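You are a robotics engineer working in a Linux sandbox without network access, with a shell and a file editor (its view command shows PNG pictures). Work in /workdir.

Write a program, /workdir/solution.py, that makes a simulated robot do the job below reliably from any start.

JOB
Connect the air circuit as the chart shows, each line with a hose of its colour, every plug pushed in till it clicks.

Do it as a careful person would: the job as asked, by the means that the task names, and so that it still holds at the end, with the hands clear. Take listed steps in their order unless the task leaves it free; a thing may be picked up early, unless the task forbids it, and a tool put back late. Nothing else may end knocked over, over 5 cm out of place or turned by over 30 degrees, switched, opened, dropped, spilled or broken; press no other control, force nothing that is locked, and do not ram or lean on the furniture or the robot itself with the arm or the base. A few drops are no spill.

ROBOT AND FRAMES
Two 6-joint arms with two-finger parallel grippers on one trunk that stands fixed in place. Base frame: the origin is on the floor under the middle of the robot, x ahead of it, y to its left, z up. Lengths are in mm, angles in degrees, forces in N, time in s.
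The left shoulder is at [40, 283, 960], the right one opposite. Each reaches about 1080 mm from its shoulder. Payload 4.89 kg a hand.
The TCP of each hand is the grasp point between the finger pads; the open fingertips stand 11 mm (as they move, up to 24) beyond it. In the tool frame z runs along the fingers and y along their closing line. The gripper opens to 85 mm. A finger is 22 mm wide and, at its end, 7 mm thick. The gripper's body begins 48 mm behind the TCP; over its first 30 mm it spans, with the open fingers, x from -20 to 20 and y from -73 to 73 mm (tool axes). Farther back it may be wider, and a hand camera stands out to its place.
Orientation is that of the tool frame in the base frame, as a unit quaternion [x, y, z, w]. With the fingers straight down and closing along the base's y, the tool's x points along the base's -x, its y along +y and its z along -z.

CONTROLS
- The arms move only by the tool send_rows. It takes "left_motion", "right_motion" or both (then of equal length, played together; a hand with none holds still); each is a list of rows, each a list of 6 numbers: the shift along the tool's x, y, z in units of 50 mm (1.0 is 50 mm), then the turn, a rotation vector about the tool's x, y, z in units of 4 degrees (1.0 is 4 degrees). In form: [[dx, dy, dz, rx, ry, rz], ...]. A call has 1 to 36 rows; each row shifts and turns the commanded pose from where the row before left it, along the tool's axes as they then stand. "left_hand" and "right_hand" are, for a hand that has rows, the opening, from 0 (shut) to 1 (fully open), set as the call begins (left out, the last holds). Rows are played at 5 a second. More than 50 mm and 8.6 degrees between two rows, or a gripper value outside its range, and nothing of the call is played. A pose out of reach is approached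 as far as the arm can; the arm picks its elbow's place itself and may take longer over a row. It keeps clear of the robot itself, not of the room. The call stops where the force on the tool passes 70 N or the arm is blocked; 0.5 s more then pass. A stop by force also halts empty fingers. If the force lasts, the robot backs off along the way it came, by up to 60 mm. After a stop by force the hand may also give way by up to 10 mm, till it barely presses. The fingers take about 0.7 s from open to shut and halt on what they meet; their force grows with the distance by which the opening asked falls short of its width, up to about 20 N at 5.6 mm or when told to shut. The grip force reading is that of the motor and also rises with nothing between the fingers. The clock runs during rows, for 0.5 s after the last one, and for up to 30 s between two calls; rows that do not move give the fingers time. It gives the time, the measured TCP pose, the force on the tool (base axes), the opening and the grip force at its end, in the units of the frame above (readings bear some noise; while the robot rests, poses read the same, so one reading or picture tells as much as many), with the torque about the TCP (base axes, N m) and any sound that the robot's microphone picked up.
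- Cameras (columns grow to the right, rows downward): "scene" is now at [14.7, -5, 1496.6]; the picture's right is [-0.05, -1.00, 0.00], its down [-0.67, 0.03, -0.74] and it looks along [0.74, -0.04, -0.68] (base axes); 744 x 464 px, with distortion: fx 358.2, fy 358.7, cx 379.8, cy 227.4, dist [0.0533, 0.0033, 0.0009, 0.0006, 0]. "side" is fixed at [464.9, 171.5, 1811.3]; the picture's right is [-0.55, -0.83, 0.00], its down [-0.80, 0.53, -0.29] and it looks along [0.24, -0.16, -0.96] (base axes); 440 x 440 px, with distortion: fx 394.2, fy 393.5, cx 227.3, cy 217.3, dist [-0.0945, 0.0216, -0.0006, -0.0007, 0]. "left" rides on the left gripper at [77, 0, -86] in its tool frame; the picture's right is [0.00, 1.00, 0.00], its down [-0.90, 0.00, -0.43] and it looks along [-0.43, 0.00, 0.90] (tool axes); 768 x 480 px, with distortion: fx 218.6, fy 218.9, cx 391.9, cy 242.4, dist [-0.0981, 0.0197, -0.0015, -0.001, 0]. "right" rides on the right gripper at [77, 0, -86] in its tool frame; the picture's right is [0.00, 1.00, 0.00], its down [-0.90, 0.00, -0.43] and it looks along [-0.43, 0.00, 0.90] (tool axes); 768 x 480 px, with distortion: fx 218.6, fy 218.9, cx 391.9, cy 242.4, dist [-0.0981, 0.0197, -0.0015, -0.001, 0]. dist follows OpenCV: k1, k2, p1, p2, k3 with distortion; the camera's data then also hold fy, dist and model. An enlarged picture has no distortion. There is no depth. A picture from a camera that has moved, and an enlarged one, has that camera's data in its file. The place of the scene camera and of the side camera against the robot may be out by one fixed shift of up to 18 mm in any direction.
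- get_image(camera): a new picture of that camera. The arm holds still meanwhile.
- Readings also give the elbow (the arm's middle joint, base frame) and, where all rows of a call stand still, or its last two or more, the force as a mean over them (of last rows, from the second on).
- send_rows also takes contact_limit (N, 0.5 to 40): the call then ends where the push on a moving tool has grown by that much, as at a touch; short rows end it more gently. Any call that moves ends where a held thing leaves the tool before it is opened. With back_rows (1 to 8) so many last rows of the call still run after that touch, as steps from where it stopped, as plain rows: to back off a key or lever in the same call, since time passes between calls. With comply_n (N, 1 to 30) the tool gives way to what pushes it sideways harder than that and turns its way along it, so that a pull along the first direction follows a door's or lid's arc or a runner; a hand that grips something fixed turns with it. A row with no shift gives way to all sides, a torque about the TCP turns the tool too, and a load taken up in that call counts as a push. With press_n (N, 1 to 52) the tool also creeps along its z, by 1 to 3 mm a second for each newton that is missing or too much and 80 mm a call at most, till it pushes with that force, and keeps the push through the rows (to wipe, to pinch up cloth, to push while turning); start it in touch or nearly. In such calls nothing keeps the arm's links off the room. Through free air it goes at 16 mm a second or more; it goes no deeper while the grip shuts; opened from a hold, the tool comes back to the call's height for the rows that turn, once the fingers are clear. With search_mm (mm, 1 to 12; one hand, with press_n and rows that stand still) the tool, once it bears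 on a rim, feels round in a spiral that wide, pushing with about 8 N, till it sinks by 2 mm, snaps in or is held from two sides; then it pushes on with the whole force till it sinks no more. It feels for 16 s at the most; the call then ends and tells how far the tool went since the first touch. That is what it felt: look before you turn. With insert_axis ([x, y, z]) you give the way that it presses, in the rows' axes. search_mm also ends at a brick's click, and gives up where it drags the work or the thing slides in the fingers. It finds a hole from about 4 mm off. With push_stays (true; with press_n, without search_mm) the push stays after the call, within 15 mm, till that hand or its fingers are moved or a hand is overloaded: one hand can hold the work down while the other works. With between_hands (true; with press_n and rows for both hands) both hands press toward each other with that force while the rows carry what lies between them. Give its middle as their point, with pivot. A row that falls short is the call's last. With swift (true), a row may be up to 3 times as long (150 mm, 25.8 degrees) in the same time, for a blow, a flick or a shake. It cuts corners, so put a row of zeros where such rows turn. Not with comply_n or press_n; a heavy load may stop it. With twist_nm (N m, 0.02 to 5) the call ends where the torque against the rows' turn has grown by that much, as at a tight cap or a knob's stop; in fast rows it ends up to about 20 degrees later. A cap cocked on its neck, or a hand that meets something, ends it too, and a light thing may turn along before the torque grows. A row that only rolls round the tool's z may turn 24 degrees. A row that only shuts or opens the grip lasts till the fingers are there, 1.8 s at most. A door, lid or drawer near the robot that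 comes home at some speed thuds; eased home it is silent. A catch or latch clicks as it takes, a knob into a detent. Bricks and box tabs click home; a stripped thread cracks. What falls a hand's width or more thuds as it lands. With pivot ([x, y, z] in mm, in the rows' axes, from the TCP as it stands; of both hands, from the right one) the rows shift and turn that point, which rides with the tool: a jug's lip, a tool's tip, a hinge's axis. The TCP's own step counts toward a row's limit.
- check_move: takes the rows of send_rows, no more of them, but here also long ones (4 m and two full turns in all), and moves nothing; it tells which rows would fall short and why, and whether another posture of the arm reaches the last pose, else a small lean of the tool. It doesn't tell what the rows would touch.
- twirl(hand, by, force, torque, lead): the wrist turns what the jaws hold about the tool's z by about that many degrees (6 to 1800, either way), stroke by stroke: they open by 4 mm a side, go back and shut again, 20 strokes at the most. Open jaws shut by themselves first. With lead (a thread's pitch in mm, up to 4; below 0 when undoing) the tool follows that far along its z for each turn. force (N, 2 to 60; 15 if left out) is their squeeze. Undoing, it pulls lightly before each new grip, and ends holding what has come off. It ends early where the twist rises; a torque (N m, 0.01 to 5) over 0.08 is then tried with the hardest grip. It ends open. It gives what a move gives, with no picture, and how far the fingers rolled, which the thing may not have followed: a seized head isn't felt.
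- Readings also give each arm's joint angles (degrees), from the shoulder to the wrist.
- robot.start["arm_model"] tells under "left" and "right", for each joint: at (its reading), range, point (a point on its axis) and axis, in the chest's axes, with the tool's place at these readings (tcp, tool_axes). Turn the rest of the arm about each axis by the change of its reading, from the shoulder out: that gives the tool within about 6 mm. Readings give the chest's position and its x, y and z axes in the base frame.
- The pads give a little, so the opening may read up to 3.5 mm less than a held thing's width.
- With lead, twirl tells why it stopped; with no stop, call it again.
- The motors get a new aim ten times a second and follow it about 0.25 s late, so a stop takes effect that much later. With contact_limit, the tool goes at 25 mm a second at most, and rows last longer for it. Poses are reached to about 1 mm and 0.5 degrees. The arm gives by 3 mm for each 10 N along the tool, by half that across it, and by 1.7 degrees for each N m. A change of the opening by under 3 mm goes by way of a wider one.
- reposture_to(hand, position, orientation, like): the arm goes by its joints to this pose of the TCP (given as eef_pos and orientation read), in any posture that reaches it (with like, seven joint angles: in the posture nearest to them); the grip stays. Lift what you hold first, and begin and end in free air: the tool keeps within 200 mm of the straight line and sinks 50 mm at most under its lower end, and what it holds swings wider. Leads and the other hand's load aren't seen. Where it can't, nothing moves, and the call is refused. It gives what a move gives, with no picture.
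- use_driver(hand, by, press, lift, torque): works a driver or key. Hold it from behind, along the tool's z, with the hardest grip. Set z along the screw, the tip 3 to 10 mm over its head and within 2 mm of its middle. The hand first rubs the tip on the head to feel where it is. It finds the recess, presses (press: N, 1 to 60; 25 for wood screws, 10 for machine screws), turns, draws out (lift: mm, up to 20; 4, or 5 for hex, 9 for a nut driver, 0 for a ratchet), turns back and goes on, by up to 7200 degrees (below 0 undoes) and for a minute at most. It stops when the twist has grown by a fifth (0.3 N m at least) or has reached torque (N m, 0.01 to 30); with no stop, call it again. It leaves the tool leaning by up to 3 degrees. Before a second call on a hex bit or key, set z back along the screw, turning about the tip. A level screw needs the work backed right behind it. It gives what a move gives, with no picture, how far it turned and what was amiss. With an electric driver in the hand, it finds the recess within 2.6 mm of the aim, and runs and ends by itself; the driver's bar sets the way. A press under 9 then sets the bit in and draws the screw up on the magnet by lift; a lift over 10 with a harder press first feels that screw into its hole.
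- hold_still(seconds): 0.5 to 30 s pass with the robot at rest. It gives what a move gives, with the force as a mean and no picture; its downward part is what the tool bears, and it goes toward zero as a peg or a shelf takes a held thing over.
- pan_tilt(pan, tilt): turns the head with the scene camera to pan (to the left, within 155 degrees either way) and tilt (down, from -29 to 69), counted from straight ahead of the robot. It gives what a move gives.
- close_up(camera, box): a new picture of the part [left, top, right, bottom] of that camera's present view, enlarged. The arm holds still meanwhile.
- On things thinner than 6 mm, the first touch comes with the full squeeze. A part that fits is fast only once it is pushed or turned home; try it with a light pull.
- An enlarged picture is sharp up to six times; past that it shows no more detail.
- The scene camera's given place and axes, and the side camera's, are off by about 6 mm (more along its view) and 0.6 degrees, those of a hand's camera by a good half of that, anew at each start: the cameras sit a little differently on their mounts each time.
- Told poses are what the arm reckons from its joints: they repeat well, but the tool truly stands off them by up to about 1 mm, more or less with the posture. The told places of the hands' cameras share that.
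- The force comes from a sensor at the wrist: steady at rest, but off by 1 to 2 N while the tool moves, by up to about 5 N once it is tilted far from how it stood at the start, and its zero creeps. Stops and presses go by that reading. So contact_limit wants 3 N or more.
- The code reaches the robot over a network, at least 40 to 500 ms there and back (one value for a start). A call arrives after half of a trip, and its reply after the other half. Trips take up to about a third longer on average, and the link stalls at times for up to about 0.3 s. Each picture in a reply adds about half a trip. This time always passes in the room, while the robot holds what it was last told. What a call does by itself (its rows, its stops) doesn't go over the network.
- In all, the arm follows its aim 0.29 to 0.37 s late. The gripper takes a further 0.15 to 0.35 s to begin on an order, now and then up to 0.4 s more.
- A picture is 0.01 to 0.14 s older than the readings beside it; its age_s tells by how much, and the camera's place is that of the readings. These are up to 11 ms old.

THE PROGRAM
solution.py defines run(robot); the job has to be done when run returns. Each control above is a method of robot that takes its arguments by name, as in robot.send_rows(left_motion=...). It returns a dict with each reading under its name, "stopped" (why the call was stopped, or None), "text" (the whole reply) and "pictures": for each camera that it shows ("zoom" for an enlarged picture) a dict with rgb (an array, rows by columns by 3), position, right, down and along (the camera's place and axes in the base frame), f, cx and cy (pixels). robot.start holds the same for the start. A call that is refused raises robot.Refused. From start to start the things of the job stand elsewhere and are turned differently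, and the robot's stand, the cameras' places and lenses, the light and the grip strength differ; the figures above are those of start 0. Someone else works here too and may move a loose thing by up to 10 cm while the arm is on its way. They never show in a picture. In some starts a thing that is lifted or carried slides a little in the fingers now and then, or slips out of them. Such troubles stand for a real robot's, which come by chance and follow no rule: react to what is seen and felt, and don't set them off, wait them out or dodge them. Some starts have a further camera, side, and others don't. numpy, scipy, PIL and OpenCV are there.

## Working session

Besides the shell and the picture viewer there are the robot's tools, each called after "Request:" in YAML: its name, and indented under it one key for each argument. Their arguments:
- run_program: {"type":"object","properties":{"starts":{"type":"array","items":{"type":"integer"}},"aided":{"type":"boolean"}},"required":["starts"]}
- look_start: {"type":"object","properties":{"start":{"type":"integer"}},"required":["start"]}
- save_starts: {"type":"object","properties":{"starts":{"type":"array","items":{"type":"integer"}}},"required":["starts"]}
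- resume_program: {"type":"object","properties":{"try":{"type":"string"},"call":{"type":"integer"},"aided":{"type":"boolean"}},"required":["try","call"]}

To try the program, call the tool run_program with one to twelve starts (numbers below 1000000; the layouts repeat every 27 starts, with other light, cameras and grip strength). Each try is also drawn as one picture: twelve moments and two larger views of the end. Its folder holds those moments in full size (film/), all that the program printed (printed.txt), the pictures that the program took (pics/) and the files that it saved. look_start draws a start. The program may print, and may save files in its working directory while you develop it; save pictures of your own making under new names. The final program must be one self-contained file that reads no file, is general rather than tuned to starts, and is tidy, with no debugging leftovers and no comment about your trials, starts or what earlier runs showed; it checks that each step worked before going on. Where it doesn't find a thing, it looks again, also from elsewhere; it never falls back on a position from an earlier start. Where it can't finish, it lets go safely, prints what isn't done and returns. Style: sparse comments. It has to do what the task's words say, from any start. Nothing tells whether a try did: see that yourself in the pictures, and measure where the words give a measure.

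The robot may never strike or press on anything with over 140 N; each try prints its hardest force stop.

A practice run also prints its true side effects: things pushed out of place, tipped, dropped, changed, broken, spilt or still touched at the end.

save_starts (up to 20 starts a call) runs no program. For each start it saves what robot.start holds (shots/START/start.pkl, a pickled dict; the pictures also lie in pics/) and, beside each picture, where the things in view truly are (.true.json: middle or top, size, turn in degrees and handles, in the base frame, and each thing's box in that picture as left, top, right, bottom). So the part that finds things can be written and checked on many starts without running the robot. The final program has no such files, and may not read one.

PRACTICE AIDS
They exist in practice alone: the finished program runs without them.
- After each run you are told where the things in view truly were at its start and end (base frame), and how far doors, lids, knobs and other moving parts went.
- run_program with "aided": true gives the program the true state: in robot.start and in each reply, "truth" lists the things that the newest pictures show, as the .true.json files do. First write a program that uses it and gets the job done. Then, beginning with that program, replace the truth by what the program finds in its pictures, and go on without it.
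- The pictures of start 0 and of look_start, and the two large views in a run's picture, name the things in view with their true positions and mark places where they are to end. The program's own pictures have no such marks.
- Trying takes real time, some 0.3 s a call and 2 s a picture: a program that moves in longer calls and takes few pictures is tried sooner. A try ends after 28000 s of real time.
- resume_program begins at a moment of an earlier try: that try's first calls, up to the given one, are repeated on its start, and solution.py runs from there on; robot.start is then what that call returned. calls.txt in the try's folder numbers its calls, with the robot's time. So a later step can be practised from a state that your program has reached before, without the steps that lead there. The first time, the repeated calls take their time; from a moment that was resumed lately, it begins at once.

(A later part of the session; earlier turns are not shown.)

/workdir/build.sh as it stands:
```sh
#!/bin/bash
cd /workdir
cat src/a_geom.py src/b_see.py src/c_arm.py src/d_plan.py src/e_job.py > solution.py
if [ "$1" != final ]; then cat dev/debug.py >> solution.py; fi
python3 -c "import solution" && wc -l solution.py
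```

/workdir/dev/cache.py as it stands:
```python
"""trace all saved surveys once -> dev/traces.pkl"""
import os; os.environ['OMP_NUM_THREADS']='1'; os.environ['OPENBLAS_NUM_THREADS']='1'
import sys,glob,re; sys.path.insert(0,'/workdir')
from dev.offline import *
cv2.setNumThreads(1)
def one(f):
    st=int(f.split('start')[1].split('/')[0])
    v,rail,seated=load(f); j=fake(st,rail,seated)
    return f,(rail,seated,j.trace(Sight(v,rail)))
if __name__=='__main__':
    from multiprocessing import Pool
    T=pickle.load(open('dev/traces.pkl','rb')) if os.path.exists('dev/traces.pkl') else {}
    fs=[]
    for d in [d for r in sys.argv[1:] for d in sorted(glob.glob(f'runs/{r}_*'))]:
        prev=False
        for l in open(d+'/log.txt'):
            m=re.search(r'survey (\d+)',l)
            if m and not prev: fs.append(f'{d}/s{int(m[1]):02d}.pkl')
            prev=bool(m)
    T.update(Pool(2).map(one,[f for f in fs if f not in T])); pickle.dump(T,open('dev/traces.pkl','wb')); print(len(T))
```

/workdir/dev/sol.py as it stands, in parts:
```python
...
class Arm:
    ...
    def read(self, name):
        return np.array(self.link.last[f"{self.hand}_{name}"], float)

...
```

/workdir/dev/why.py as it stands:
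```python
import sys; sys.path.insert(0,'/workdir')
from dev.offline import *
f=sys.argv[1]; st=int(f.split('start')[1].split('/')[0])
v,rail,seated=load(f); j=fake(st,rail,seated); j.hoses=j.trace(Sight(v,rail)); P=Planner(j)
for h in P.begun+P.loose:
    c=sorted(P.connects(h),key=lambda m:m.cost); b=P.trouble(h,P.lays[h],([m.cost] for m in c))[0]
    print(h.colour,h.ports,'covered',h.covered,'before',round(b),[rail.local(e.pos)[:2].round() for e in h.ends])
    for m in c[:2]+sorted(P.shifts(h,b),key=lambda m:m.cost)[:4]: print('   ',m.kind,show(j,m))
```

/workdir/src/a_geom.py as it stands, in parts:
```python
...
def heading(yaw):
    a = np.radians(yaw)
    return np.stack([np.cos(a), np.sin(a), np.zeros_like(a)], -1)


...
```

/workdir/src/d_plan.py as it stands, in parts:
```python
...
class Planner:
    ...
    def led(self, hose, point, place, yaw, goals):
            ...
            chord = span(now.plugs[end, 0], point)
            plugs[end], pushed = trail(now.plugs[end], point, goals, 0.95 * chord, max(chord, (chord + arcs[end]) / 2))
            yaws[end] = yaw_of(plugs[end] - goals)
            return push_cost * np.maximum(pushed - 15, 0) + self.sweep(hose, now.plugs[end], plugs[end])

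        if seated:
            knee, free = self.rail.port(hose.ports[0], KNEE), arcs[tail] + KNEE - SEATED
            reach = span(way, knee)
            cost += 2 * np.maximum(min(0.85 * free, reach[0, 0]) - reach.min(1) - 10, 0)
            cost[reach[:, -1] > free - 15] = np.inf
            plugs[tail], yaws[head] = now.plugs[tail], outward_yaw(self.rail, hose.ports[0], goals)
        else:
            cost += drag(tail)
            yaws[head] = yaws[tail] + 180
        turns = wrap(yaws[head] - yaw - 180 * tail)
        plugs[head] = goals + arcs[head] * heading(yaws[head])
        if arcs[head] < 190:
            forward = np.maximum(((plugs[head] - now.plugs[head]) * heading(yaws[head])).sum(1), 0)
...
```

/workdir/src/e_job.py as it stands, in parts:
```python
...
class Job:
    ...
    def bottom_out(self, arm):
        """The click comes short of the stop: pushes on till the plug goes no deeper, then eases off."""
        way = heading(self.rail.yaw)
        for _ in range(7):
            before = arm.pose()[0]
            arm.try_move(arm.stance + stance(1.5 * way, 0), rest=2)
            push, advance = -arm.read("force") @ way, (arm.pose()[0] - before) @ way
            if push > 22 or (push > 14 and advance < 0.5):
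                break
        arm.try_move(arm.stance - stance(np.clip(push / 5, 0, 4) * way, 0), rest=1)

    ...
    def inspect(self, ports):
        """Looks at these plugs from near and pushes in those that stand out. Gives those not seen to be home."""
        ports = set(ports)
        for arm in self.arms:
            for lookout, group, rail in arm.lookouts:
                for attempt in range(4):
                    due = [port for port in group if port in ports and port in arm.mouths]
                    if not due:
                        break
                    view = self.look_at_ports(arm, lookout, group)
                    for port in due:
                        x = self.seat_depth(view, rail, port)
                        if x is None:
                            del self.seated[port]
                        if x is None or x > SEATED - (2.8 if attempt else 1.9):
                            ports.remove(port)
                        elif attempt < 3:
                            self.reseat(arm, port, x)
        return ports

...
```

View /workdir/v/a.png

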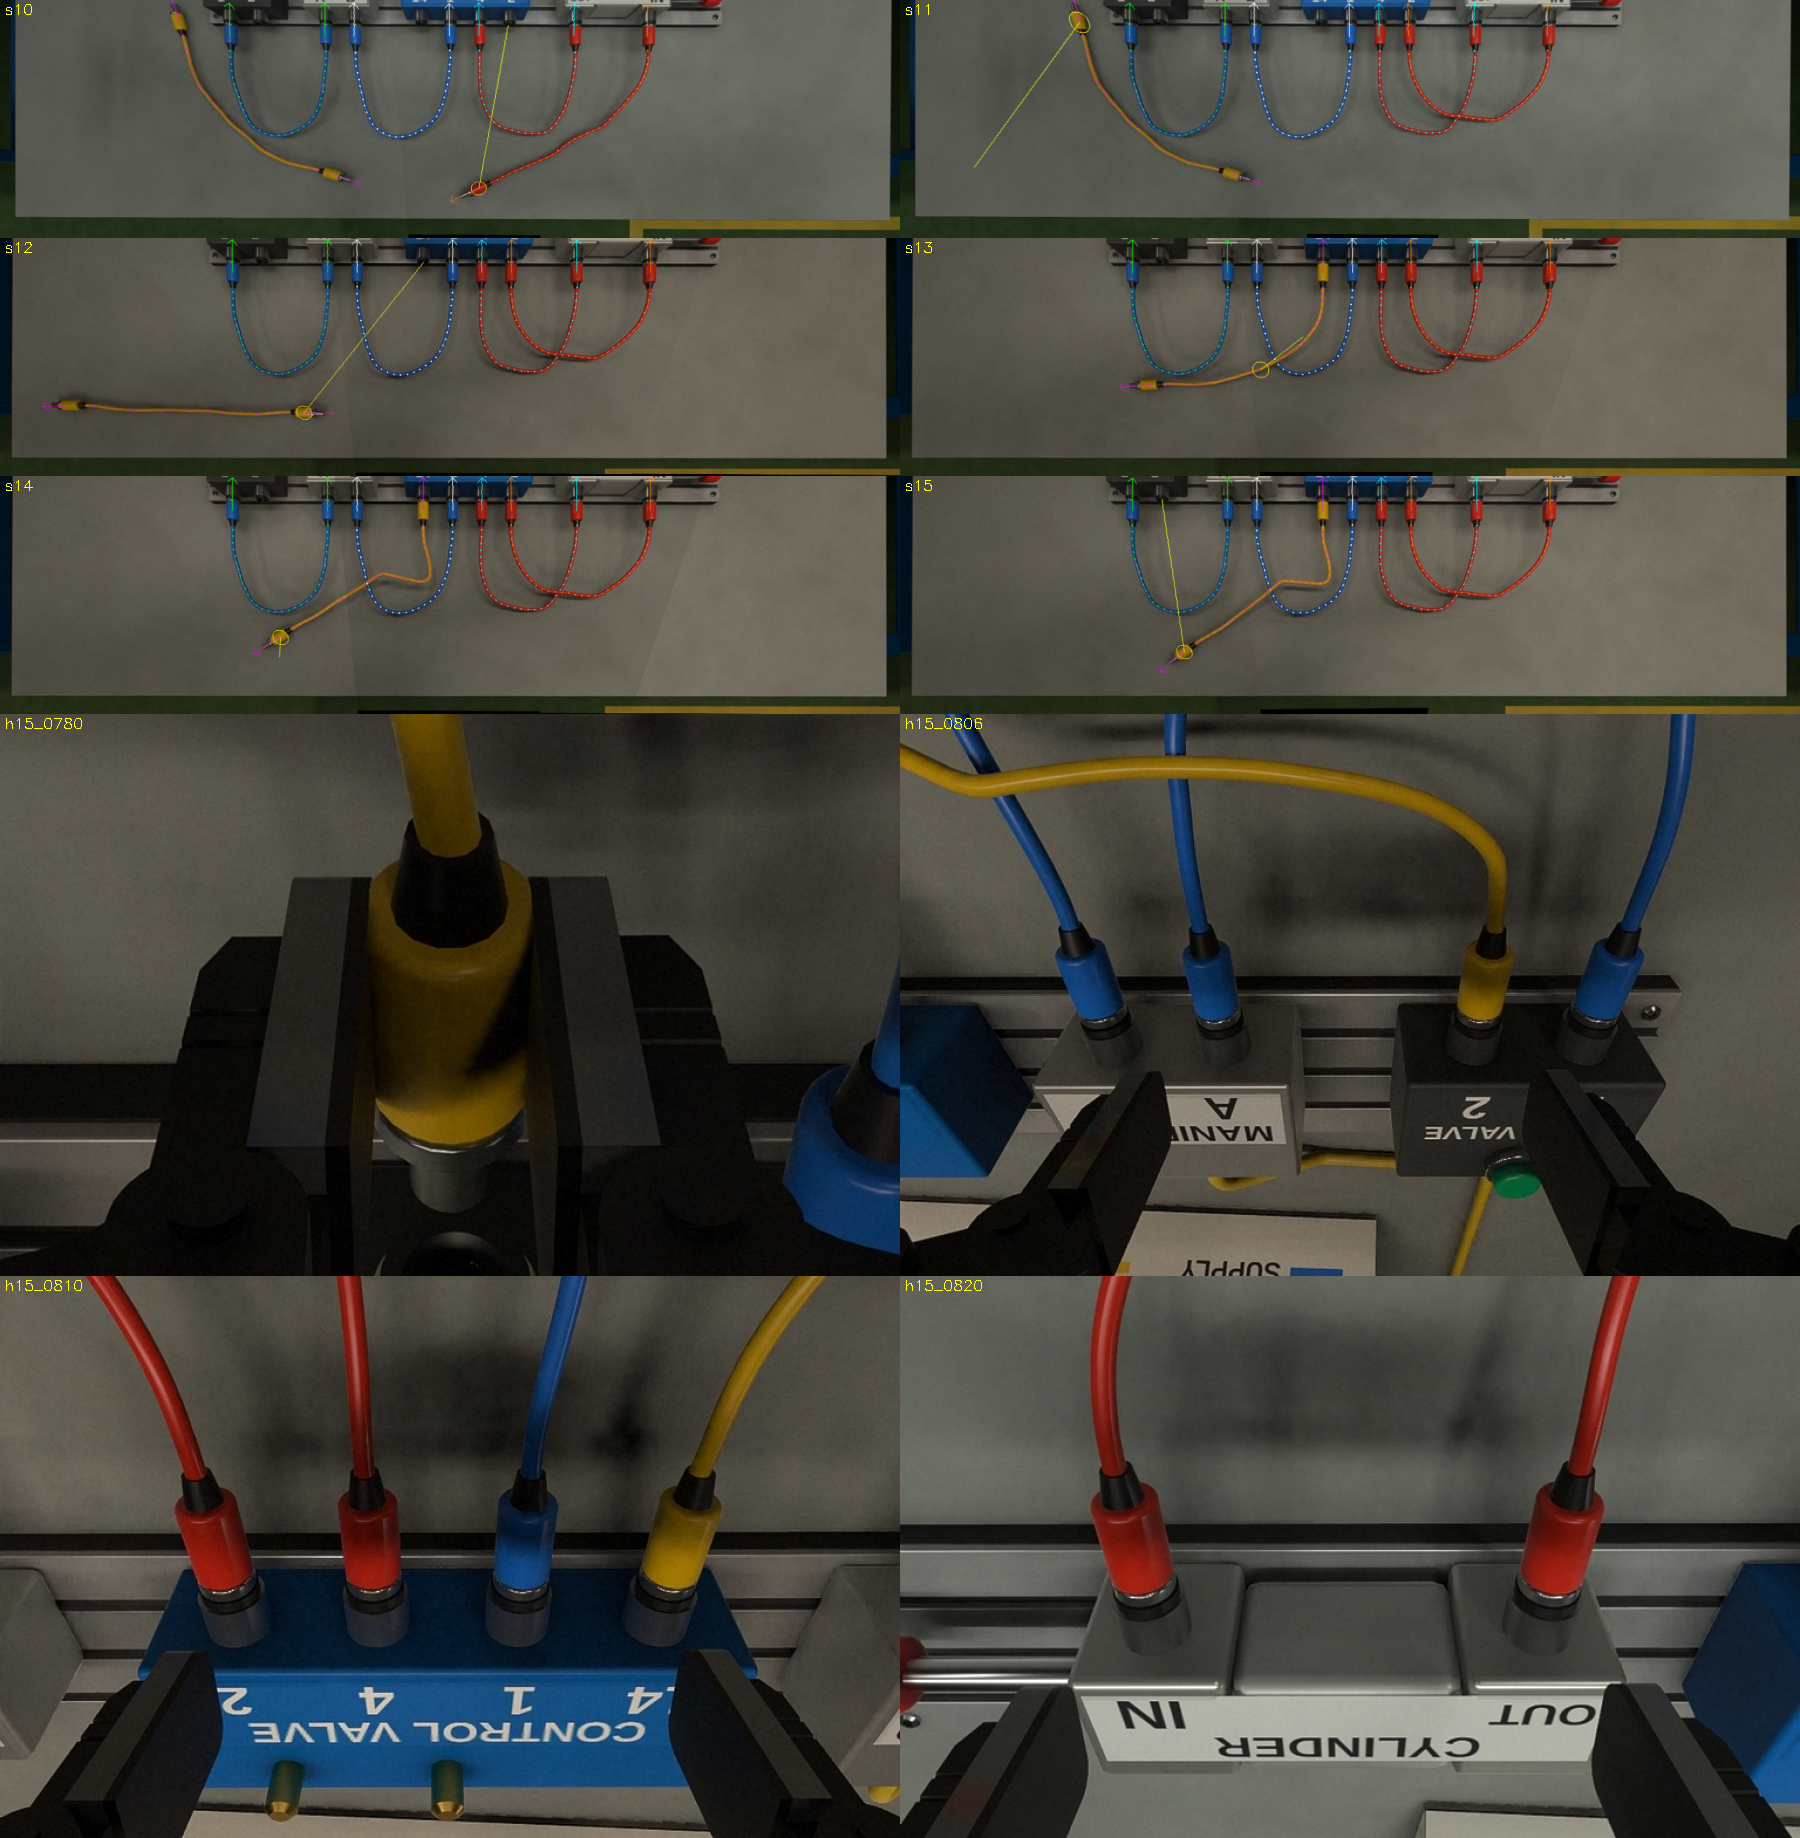

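```bash
cd /workdir && python3 dev/why.py runs/019_start691200/s13.pkl; python3 dev/why.py runs/016_start12164/s13.pkl; python3 dev/cache.py 017 019; python3 dev/kinks.py 017 019; cat dev/toy.py | head -70
```

```text
yellow [4] covered 0 before 838 [array([-15.,  60.]), array([-166.,  312.])]
    connect ('left', 'yellow', 'plug', array([-165.8,  312.4,  -31. ]), array([94.3, 15. ]), 1, 838.0)
    shift ('left', 'yellow', 'hose', array([-142.7,  151.7,  -33. ]), array([-69.2,   0. ]), (array([-95.,  90., -31.]), array([-46.1,   0. ])), -679.0)
    shift ('left', 'yellow', 'hose', array([-142.7,  151.7,  -33. ]), array([110.8,   0. ]), (array([-95.,  90., -31.]), array([133.9,   0. ])), -676.0)
    shift ('right', 'yellow', 'hose', array([-142.7,  151.7,  -33. ]), array([110.8,   0. ]), (array([-95.,  90., -31.]), array([133.9,   0. ])), -675.0)
    shift ('right', 'yellow', 'hose', array([-142.7,  151.7,  -33. ]), array([-69.2,   0. ]), (array([-95.,  90., -31.]), array([-46.1,   0. ])), -675.0)
yellow [1] covered 0 before 1101 [array([-15., 280.]), array([-150.,   26.])]
    connect ('left', 'yellow', 'plug', array([-150. ,   25.6,  -31. ]), array([-82.8,  15. ]), 4, 1101.0)
    connect ('right', 'yellow', 'plug', array([-150. ,   25.6,  -31. ]), array([-82.8,  15. ]), 4, 1106.0)
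    shift ('left', 'yellow', 'hose', array([-142.4,  160.6,  -33. ]), array([-110.1,    0. ]), (array([-115.,  240.,  -31.]), array([-138.,    0.])), -890.0)
    shift ('left', 'yellow', 'hose', array([-142.4,  160.6,  -33. ]), array([69.9,  0. ]), (array([-115.,  240.,  -31.]), array([42.,  0.])), -890.0)
    shift ('left', 'yellow', 'hose', array([-137.9,  174.4,  -33. ]), array([-104.9,    0. ]), (array([-115.,  240.,  -31.]), array([-138.,    0.])), -865.0)
    shift ('left', 'yellow', 'hose', array([-137.9,  174.4,  -33. ]), array([75.1,  0. ]), (array([-115.,  240.,  -31.]), array([42.,  0.])), -865.0)
red [] covered 0 before 600 [array([-170., -182.]), array([-240., -513.])]
    connect ('right', 'red', 'plug', array([-170.2, -182.4,  -31. ]), array([79.1, 15. ]), 7, 920.0)
    connect ('right', 'red', 'plug', array([-170.2, -182.4,  -31. ]), array([79.1, 15. ]), 9, 1565.0)
    shift ('right', 'red', 'plug', array([-239.6, -512.7,  -31. ]), array([-101.3,    0. ]), (array([-235., -540.,  -31.]), array([-100.4,    0. ])), 1.0)
    shift ('right', 'red', 'plug', array([-239.6, -512.7,  -31. ]), array([78.7,  0. ]), (array([-235., -540.,  -31.]), array([79.6,  0. ])), 1.0)
    shift ('right', 'red', 'plug', array([-170.2, -182.4,  -31. ]), array([-100.9,    0. ]), (array([-195., -150.,  -31.]), array([-97.,   0.])), 1.0)
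    shift ('right', 'red', 'plug', array([-170.2, -182.4,  -31. ]), array([79.1,  0. ]), (array([-195., -150.,  -31.]), array([83.,  0.])), 1.0)
750
019_start691200/s13.pkl shift hose 4 28 102 pushed 65 chord 158 85 dist 78 turn 23 minX -187 2
017_start569715/s16.pkl shift plug  24 40 pushed 6 chord 313 292 dist 67 turn -9 minX -239 2
017_start569715/s15.pkl shift plug  10 24 pushed 13 chord 335 306 dist 63 turn -9 minX -220 2
017_start448207/s11.pkl shift hose  12 22 pushed 14 chord 287 258 dist 82 turn 17 minX -197 2
017_start375304/s12.pkl shift hose 8 27 36 pushed 14 chord 225 200 dist 50 turn 16 minX -222 2
017_start496809/s13.pkl shift plug  18 26 pushed 19 chord 334 299 dist 176 turn -26 minX -235 2
019_start594016/s12.pkl shift plug  18 24 pushed 21 chord 333 296 dist 202 turn -29 minX -234 2
017_start423906/s14.pkl connect plug  18 21 pushed 66 chord 339 261 dist 246 turn 79 minX -251 2
017_start496809/s01.pkl shift hose  16 16 pushed 14 chord 232 207 dist 107 turn 25 minX -198 2
017_start326702/s03.pkl shift plug  18 18 pushed 18 chord 338 303 dist 115 turn 19 minX -175 2
017_start569715/s13.pkl shift plug  22 22 pushed 14 chord 334 303 dist 205 turn 34 minX -180 2
019_start764114/s12.pkl shift hose 1 22 22 pushed 33 chord 216 172 dist 46 turn -33 minX -200 2
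017_start569715/s02.pkl shift plug  26 24 pushed 16 chord 336 303 dist 207 turn -35 minX -237 2
017_start423906/s02.pkl shift plug  22 16 pushed 14 chord 335 304 dist 158 turn 28 minX -196 2
019_start594016/s07.pkl shift plug  24 18 pushed 24 chord 336 297 dist 202 turn 35 minX -232 2
019_start739810/s01.pkl shift plug  26 18 pushed 13 chord 335 305 dist 165 turn 40 minX -235 2
019_start691200/s14.pkl shift plug 4 102 92 pushed 0 chord 271 271 dist 28 turn -9 minX -208 2
185
"""2D toy world for the planner's logic."""
import sys,json,os; os.environ['OMP_NUM_THREADS']='1'; os.environ['OPENBLAS_NUM_THREADS']='1'; sys.path.insert(0,'/workdir')
from dev.offline import *
N=18; H=20.
D2=np.diff(np.eye(N),2,axis=0); W=np.ones(N-2); W[[0,-1]]=6
B=float(os.environ.get('B',2400)); KB=np.kron(D2.T@(W[:,None]*D2),np.eye(2))*B/H**3
def relax(p,pins,mu,iters=6):
    p0=p.copy(); p=p.copy()
    for i,q in pins.items(): p[i]=q
    for it in range(iters):
        e=np.diff(p,axis=0); l=np.linalg.norm(e,axis=1); t=e/l[:,None]
        J=np.zeros((N-1,N,2)); J[range(N-1),range(N-1)]=-t; J[range(N-1),range(1,N)]=t; J=J.reshape(N-1,-1)
        w=np.repeat(mu/np.maximum(np.linalg.norm(p-p0,axis=1),.5 if it else 4)+2e-4,2)
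        A=KB+3*J.T@J+np.diag(w); g=KB@p.ravel()+3*J.T@(l-H)+w*(p-p0).ravel()
        for i in pins: A[2*i,2*i]+=1e4; A[2*i+1,2*i+1]+=1e4
        d=np.linalg.solve(A,g).reshape(-1,2); p-=d*min(1,8/(np.abs(d).max()+1e-9))
    return p
class Toy:
    def __init__(s,start,rng):
        T=json.load(open(f'shots/{start%27}/pics/000_scene.true.json'))['things']
        s.rng=rng; s.h=[]
        s.rail=RAILS[start%27]
        pl=[np.array(t['centre'][:2]) for t in T if t['name']=='hose plug']
        for k,c in enumerate(['blue','blue','yellow','red','red']):
            if start<27: a,b=pl[2*k:2*k+2]; m=(a+b)/2; u=unit(b-a)
            else:
                while 1:
                    m=s.rail.world([rng.uniform(-230,-25),rng.uniform(-400,420),0])[:2]; u=heading(90+rng.uniform(-25,25))[:2]
                    x=s.rail.local(np.c_[m+np.outer([-190,190],u),[0,0]])[:,0]
                    if x.max()<-10 and x.min()>-250: break
            s.h.append(dict(c=c,p=m+np.outer(np.linspace(-170,170,N),u)+rng.normal(0,.5,(N,2)),ports=[None,None],t=k))
    def pins(s,h):
        r={}
        for e,port in enumerate(h['ports']):
            if port is not None: r.update({(i if e==0 else N-1-i):s.rail.port(port,-15-20*i)[:2] for i in (0,1)})
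        return r
    def mu(s,h,held=()):
        m=np.full(N,.02); m[[0,-1]]=.25
        for i in list(held)+list(s.pins(h)): m*=np.clip((np.abs(np.arange(N)-i)-5)/6,0,1)
        return m
    def see(s,j):
        j.hoses=[]; j.seated={p:h['c'] for h in s.h for p in h['ports'] if p is not None}
        from scipy.interpolate import CubicSpline
        for h in s.h:
            sp=CubicSpline(np.arange(N)*H,h['p']); xy=sp(np.arange(20,321,5.)); share=np.linspace(0,1,61)
            held=[a for port,a in zip(h['ports'],(share,1-share)) if port is not None]
            z=np.full(61,s.rail.table+3)
            if len(held)==2: z=s.rail.origin[2]-16*np.sin(np.pi*share)**2
            elif held: z+=35*np.cos(np.minimum(held[0]*61/46,1)*np.pi/2)**2
            ends=[seated_plug(s.rail,port,h['c']) if port is not None else Plug(h['c'],np.r_[h['p'][i],s.rail.table+7],float(yaw_of(h['p'][i]-h['p'][k]))) for port,i,k in zip(h['ports'],(0,-1),(1,-2))]
            j.hoses.append(Hose(h['c'],ends,np.c_[xy,z])); j.hoses[-1].toy=h
    def lead(s,h,at,stances,hold=True):
        p=h['p']; i=int(np.linalg.norm(p-at[:2],axis=1).argmin()); k=i+1 if i<N-1 else i-1
        off=(p[[i,k]]-at[:2])@turn(at[3])[:2,:2]; cur=at
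        for g in stances:
            for c in np.linspace(cur,g,int(max(span(cur,g)/8,abs(g[3]-cur[3])/4))+2)[1:]:
                q=c[:2]+off@turn(c[3])[:2,:2].T
                p=relax(p,{i:q[0],**({k:q[1]} if hold else {}),**s.pins(h)},s.mu(h,[i] if hold else []))
            cur=g
        h['p']=p; return i
    def settle(s,h):
        for _ in range(25): h['p']=relax(h['p'],s.pins(h),s.mu(h))
    def do(s,j,m,P):
        h=m.hose.toy; j.idle+=1; r=s.rail
        j.setbacks.append(push_stance(r,m.kind,m.grasp)[:3] if m.pushes else m.grasp[:3])
        if m.kind in('connect','shift') and P.others[m.hose].finger_gaps(m.grasp[None,:3],m.grasp[None,3],m.grasp[4],m.opening)[0]<0: return 'veto'
        if m.kind=='unplug': h['ports']=[None if p==m.plug.port else p for p in h['ports']]
        if m.kind=='connect':
            gate=stance(r.port(m.port,-90),r.yaw,15)
            if s.rng.random()<SLIP:
```

```bash
cd /workdir && python3 - <<'E'
def rep(f,a,b):
    s=open(f).read(); assert s.count(a)==1,(f,a,s.count(a)); open(f,'w').write(s.replace(a,b))
D,E='src/d_plan.py','src/e_job.py'
rep(D,"""            cost += 2 * np.maximum(min(0.85 * free, reach[0, 0]) - reach.min(1) - 10, 0)
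""","""            squeeze = np.maximum(min(0.85 * free, reach[0, 0]) - reach.min(1) - 10, 0)
            cost += 2 * squeeze + 0.4 * squeeze ** 2
""")
rep(E,'''        way = heading(self.rail.yaw)
        for _ in range(7):
''','''        way, firm = heading(self.rail.yaw), 0
        for _ in range(7):
''')
rep(E,'''            if push > 22 or (push > 14 and advance < 0.5):
                break
''','''            firm += push > 14
            if push > 22 or firm > (advance > 0.5):
                break
''')
rep(E,"(2.8 if attempt else 1.9)","(2.8 if attempt else 2.1)")
E
for f in 019_start691200/s13 016_start12164/s13 016_start271902/s09 016_start69517/s05 019_start764114/s12 016_start18914/s12 016_start18914/s11; do echo $f; python3 dev/why.py runs/$f.pkl | grep -A6 -E "^\w+ \[[0-9]\]" | head -6; done
```

```text
019_start691200/s13
yellow [4] covered 0 before 838 [array([-15.,  60.]), array([-166.,  312.])]
    connect ('left', 'yellow', 'plug', array([-165.8,  312.4,  -31. ]), array([94.3, 15. ]), 1, 838.0)
    shift ('left', 'yellow', 'hose', array([-153.7,  185.5,  -33. ]), array([105.1,   0. ]), (array([-155.,  150.,  -31.]), array([127.5,   0. ])), -636.0)
    shift ('left', 'yellow', 'hose', array([-153.7,  185.5,  -33. ]), array([-74.9,   0. ]), (array([-155.,  150.,  -31.]), array([-52.5,   0. ])), -636.0)
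    shift ('right', 'yellow', 'hose', array([-153.7,  185.5,  -33. ]), array([105.1,   0. ]), (array([-155.,  150.,  -31.]), array([127.5,   0. ])), -629.0)
    shift ('right', 'yellow', 'hose', array([-153.7,  185.5,  -33. ]), array([-74.9,   0. ]), (array([-155.,  150.,  -31.]), array([-52.5,   0. ])), -629.0)
016_start12164/s13
yellow [1] covered 0 before 1101 [array([-15., 280.]), array([-150.,   26.])]
    connect ('left', 'yellow', 'plug', array([-150. ,   25.6,  -31. ]), array([-82.8,  15. ]), 4, 1101.0)
    connect ('right', 'yellow', 'plug', array([-150. ,   25.6,  -31. ]), array([-82.8,  15. ]), 4, 1106.0)
    shift ('left', 'yellow', 'hose', array([-137.9,  174.4,  -33. ]), array([-104.9,    0. ]), (array([-115.,  150.,  -31.]), array([-98.6,   0. ])), -636.0)
    shift ('left', 'yellow', 'hose', array([-137.9,  174.4,  -33. ]), array([75.1,  0. ]), (array([-115.,  150.,  -31.]), array([81.4,  0. ])), -636.0)
    shift ('right', 'yellow', 'hose', array([-137.9,  174.4,  -33. ]), array([-104.9,    0. ]), (array([-115.,  150.,  -31.]), array([-98.6,   0. ])), -603.0)
016_start271902/s09
blue [0] covered 0 before 791 [array([-15., 320.]), array([-182.,   66.])]
    connect ('left', 'blue', 'plug', array([-182.5,   66.1,  -31. ]), array([-99.1,  15. ]), 2, 791.0)
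    shift ('left', 'blue', 'hose', array([-151.5,  205. ,  -33. ]), array([-110.1,    0. ]), (array([-155.,  240.,  -31.]), array([-131.7,    0. ])), -349.0)
    shift ('left', 'blue', 'hose', array([-151.5,  205. ,  -33. ]), array([69.9,  0. ]), (array([-155.,  240.,  -31.]), array([48.3,  0. ])), -349.0)
    shift ('left', 'blue', 'hose', array([-150. ,  209.6,  -33. ]), array([-113.2,    0. ]), (array([-155.,  240.,  -31.]), array([-131.7,    0. ])), -343.0)
    shift ('left', 'blue', 'hose', array([-150. ,  209.6,  -33. ]), array([66.8,  0. ]), (array([-155.,  240.,  -31.]), array([48.3,  0. ])), -343.0)
016_start69517/s05
yellow [1] covered 0 before 948 [array([-15., 280.]), array([-181.,   15.])]
    connect ('left', 'yellow', 'plug', array([-181.4,   15.2,  -31. ]), array([-109.7,   15. ]), 4, 948.0)
    connect ('right', 'yellow', 'plug', array([-181.4,   15.2,  -31. ]), array([-109.7,   15. ]), 4, 978.0)
    shift ('left', 'yellow', 'hose', array([-150.9,  105.9,  -33. ]), array([-107.,    0.]), (array([-115.,   90.,  -31.]), array([-89.4,   0. ])), -873.0)
    shift ('left', 'yellow', 'hose', array([-150.9,  105.9,  -33. ]), array([73.,  0.]), (array([-115.,   90.,  -31.]), array([90.6,  0. ])), -873.0)
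    shift ('right', 'yellow', 'hose', array([-150.9,  105.9,  -33. ]), array([-107.,    0.]), (array([-175.,  120.,  -31.]), array([-113.6,    0. ])), -860.0)
019_start764114/s12
yellow [1] covered 0 before 1349 [array([-15., 280.]), array([-158.,   52.])]
    connect ('left', 'yellow', 'plug', array([-158. ,   51.8,  -31. ]), array([-70.,  15.]), 4, 1349.0)
    connect ('right', 'yellow', 'plug', array([-158. ,   51.8,  -31. ]), array([-70.,  15.]), 4, 1356.0)
    shift ('left', 'yellow', 'hose', array([-168. ,  183.2,  -33. ]), array([-112.4,    0. ]), (array([-155.,  150.,  -31.]), array([-114.6,    0. ])), -1157.0)
    shift ('left', 'yellow', 'hose', array([-168. ,  183.2,  -33. ]), array([67.6,  0. ]), (array([-155.,  150.,  -31.]), array([65.4,  0. ])), -1157.0)
    shift ('left', 'yellow', 'hose', array([-179.7,  140.6,  -33. ]), array([-91.1,   0. ]), (array([-155.,  150.,  -31.]), array([-114.6,    0. ])), -1151.0)
016_start18914/s12
yellow [1] covered 0 before 1188 [array([-15., 280.]), array([-162.,   52.])]
    connect ('left', 'yellow', 'plug', array([-162.2,   51.5,  -31. ]), array([-76.7,  15. ]), 4, 1188.0)
    connect ('right', 'yellow', 'plug', array([-162.2,   51.5,  -31. ]), array([-76.7,  15. ]), 4, 1195.0)
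    shift ('left', 'yellow', 'hose', array([-167.7,  183.2,  -33. ]), array([-114.4,    0. ]), (array([-155.,  150.,  -31.]), array([-114.5,    0. ])), -965.0)
    shift ('left', 'yellow', 'hose', array([-167.7,  183.2,  -33. ]), array([65.6,  0. ]), (array([-155.,  150.,  -31.]), array([65.5,  0. ])), -965.0)
    shift ('left', 'yellow', 'hose', array([-178.9,  140.6,  -33. ]), array([-92.,   0.]), (array([-175.,  180.,  -31.]), array([-130.3,    0. ])), -957.0)
016_start18914/s11
yellow [1] covered 7 before 1114 [array([-15., 280.]), array([-142.,   20.])]
    connect ('left', 'yellow', 'plug', array([-141.7,   20.2,  -31. ]), array([-80.9,  15. ]), 4, 1114.0)
    connect ('right', 'yellow', 'plug', array([-141.7,   20.2,  -31. ]), array([-80.9,  15. ]), 4, 1119.0)
    shift ('left', 'yellow', 'hose', array([-137.9,  156.9,  -33. ]), array([-104.8,    0. ]), (array([-155.,  180.,  -31.]), array([-123.8,    0. ])), -671.0)
    shift ('left', 'yellow', 'hose', array([-137.9,  156.9,  -33. ]), array([75.2,  0. ]), (array([-155.,  180.,  -31.]), array([56.2,  0. ])), -671.0)
    shift ('right', 'yellow', 'hose', array([-137.9,  156.9,  -33. ]), array([75.2,  0. ]), (array([-155.,  180.,  -31.]), array([56.2,  0. ])), -647.0)
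```

```bash
cd /workdir && sed -i 's/if push > 22 or firm > (advance > 0.5):/if push > 22 or firm == 2 or (firm and advance < 0.5):/' src/e_job.py && timeout 560 python3 dev/toy.py "range(27)" 2>&1 | tail -30 | cut -c1-110
```

```text
0 ok 17 hhsCChCCssCCsCCCC x-235 10s
1 ok 11 CCCCsCCCCCC x-233 2s
2 ok 13 CCsCCsCCCCsCC x-235 4s
3 ok 17 sshsCCCCsssCCCCCC x-238 14s
4 ok 15 sCCsssCCCCCCsCC x-235 8s
5 ok 10 CCCCCCCCCC x-253 1s
6 ok 16 ssCCshCCCChCCsCC x-256 7s
7 ok 13 sCCCCsCCCCsCC x-234 5s
8 ok 12 ssCCCCCCCCCC x-246 6s
9 ok 17 sshsCCsCChCCCCsCC x-242 11s
10 ok 13 hCCsCCCCCCsCC x-235 5s
11 ok 13 sCCsCCsCCCCCC x-230 6s
12 ok 16 ssCCssCCsCCCCsCC x-255 10s
13 ok 11 CCsCCCCCCCC x-237 2s
14 ok 15 sCCsCCsCCsCCsCC x-235 6s
15 ok 16 ssCCsCCsCCsCCsCC x-235 9s
16 ok 12 sCCsCCCCCCCC x-228 5s
17 ok 10 CCCCCCCCCC x-230 1s
18 ok 17 ssCCsCChsCCssCCCC x-235 10s
19 ok 12 sCCCChCCCCCC x-235 4s
20 ok 17 hhhCCCCsshhCCCCCC x-236 12s
21 ok 13 hshCCCCCCCCCC x-240 8s
22 ok 11 hCCCCCCCCCC x-211 3s
23 ok 10 CCCCCCCCCC x-224 1s
24 ok 12 ssCCCCCCCCCC x-240 5s
25 ok 15 CCCCssCChsCCsCC x-240 5s
26 ok 14 sCCshCCsCCCCCC x-235 8s
```

```bash
cd /workdir && cp -r src old/src_v17 && ./build.sh final && awk 'length>120' solution.py; grep -n -E "open\(|pickle|imwrite|imread|truth|debug|_log" solution.py; grep -n "#" solution.py; grep -n "print(" solution.py
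```

```text
1790 solution.py
18:# Sizes of the parts in mm. Rail frame: x into the ports, y to the left, origin
19:# on the line of the ports' mouths, in the middle of the control valve.
26:# Along a plug, from the middle of its coloured sleeve.
40:MISHAPS = (Trouble, ValueError)  # a fit to a poor picture raises ValueError
82:# ---------------------------------------------------------------- pictures
233:# ---------------------------------------------------------------- hand camera and rail
339:# ---------------------------------------------------------------- chart
398:# ---------------------------------------------------------------- hoses and plugs
400:# Extents (x, x, y, y, z, z) in the rail frame.
636:# ---------------------------------------------------------------- arms
640:HOLD = np.array([0.0, 0.0, 20.0])  # where the fingers hold a sleeve, in the tool frame
802:# ---------------------------------------------------------------- planning
808:KNEE = -55.0  # where the hose of a seated plug turns aside
963:    # ------------------------------------------------------------ costs
1062:    # ------------------------------------------------------------ moves
1101:        # A hose that touches another kinks if it is pushed, and winds round it if it is lifted from under it.
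1242:# ---------------------------------------------------------------- the job
1246:TRAVEL_HEIGHT, CARRY_HEIGHT = 130.0, 66.0  # of the held point, over the bench
1264:    # ------------------------------------------------------------ getting about
1299:    # ------------------------------------------------------------ first looks
1391:    # ------------------------------------------------------------ surveying the hoses
1440:    # ------------------------------------------------------------ taking hold
1573:    # ------------------------------------------------------------ carrying
1614:    # ------------------------------------------------------------ plugging in
1705:    # ------------------------------------------------------------ checking
1744:    # ------------------------------------------------------------ the whole
1698:            print(f"Trying anew, since {trouble}.")
1721:            print(f"Trying anew, since {trouble}.")
1754:                print(f"Not done: the plug in {PORT_NAMES[port]} stands out.")
1771:                print(f"Trying anew, since {trouble}.")
1787:        print(f"Stopped, since {trouble}.")
1790:        print(f"Not done: {line}.")
```

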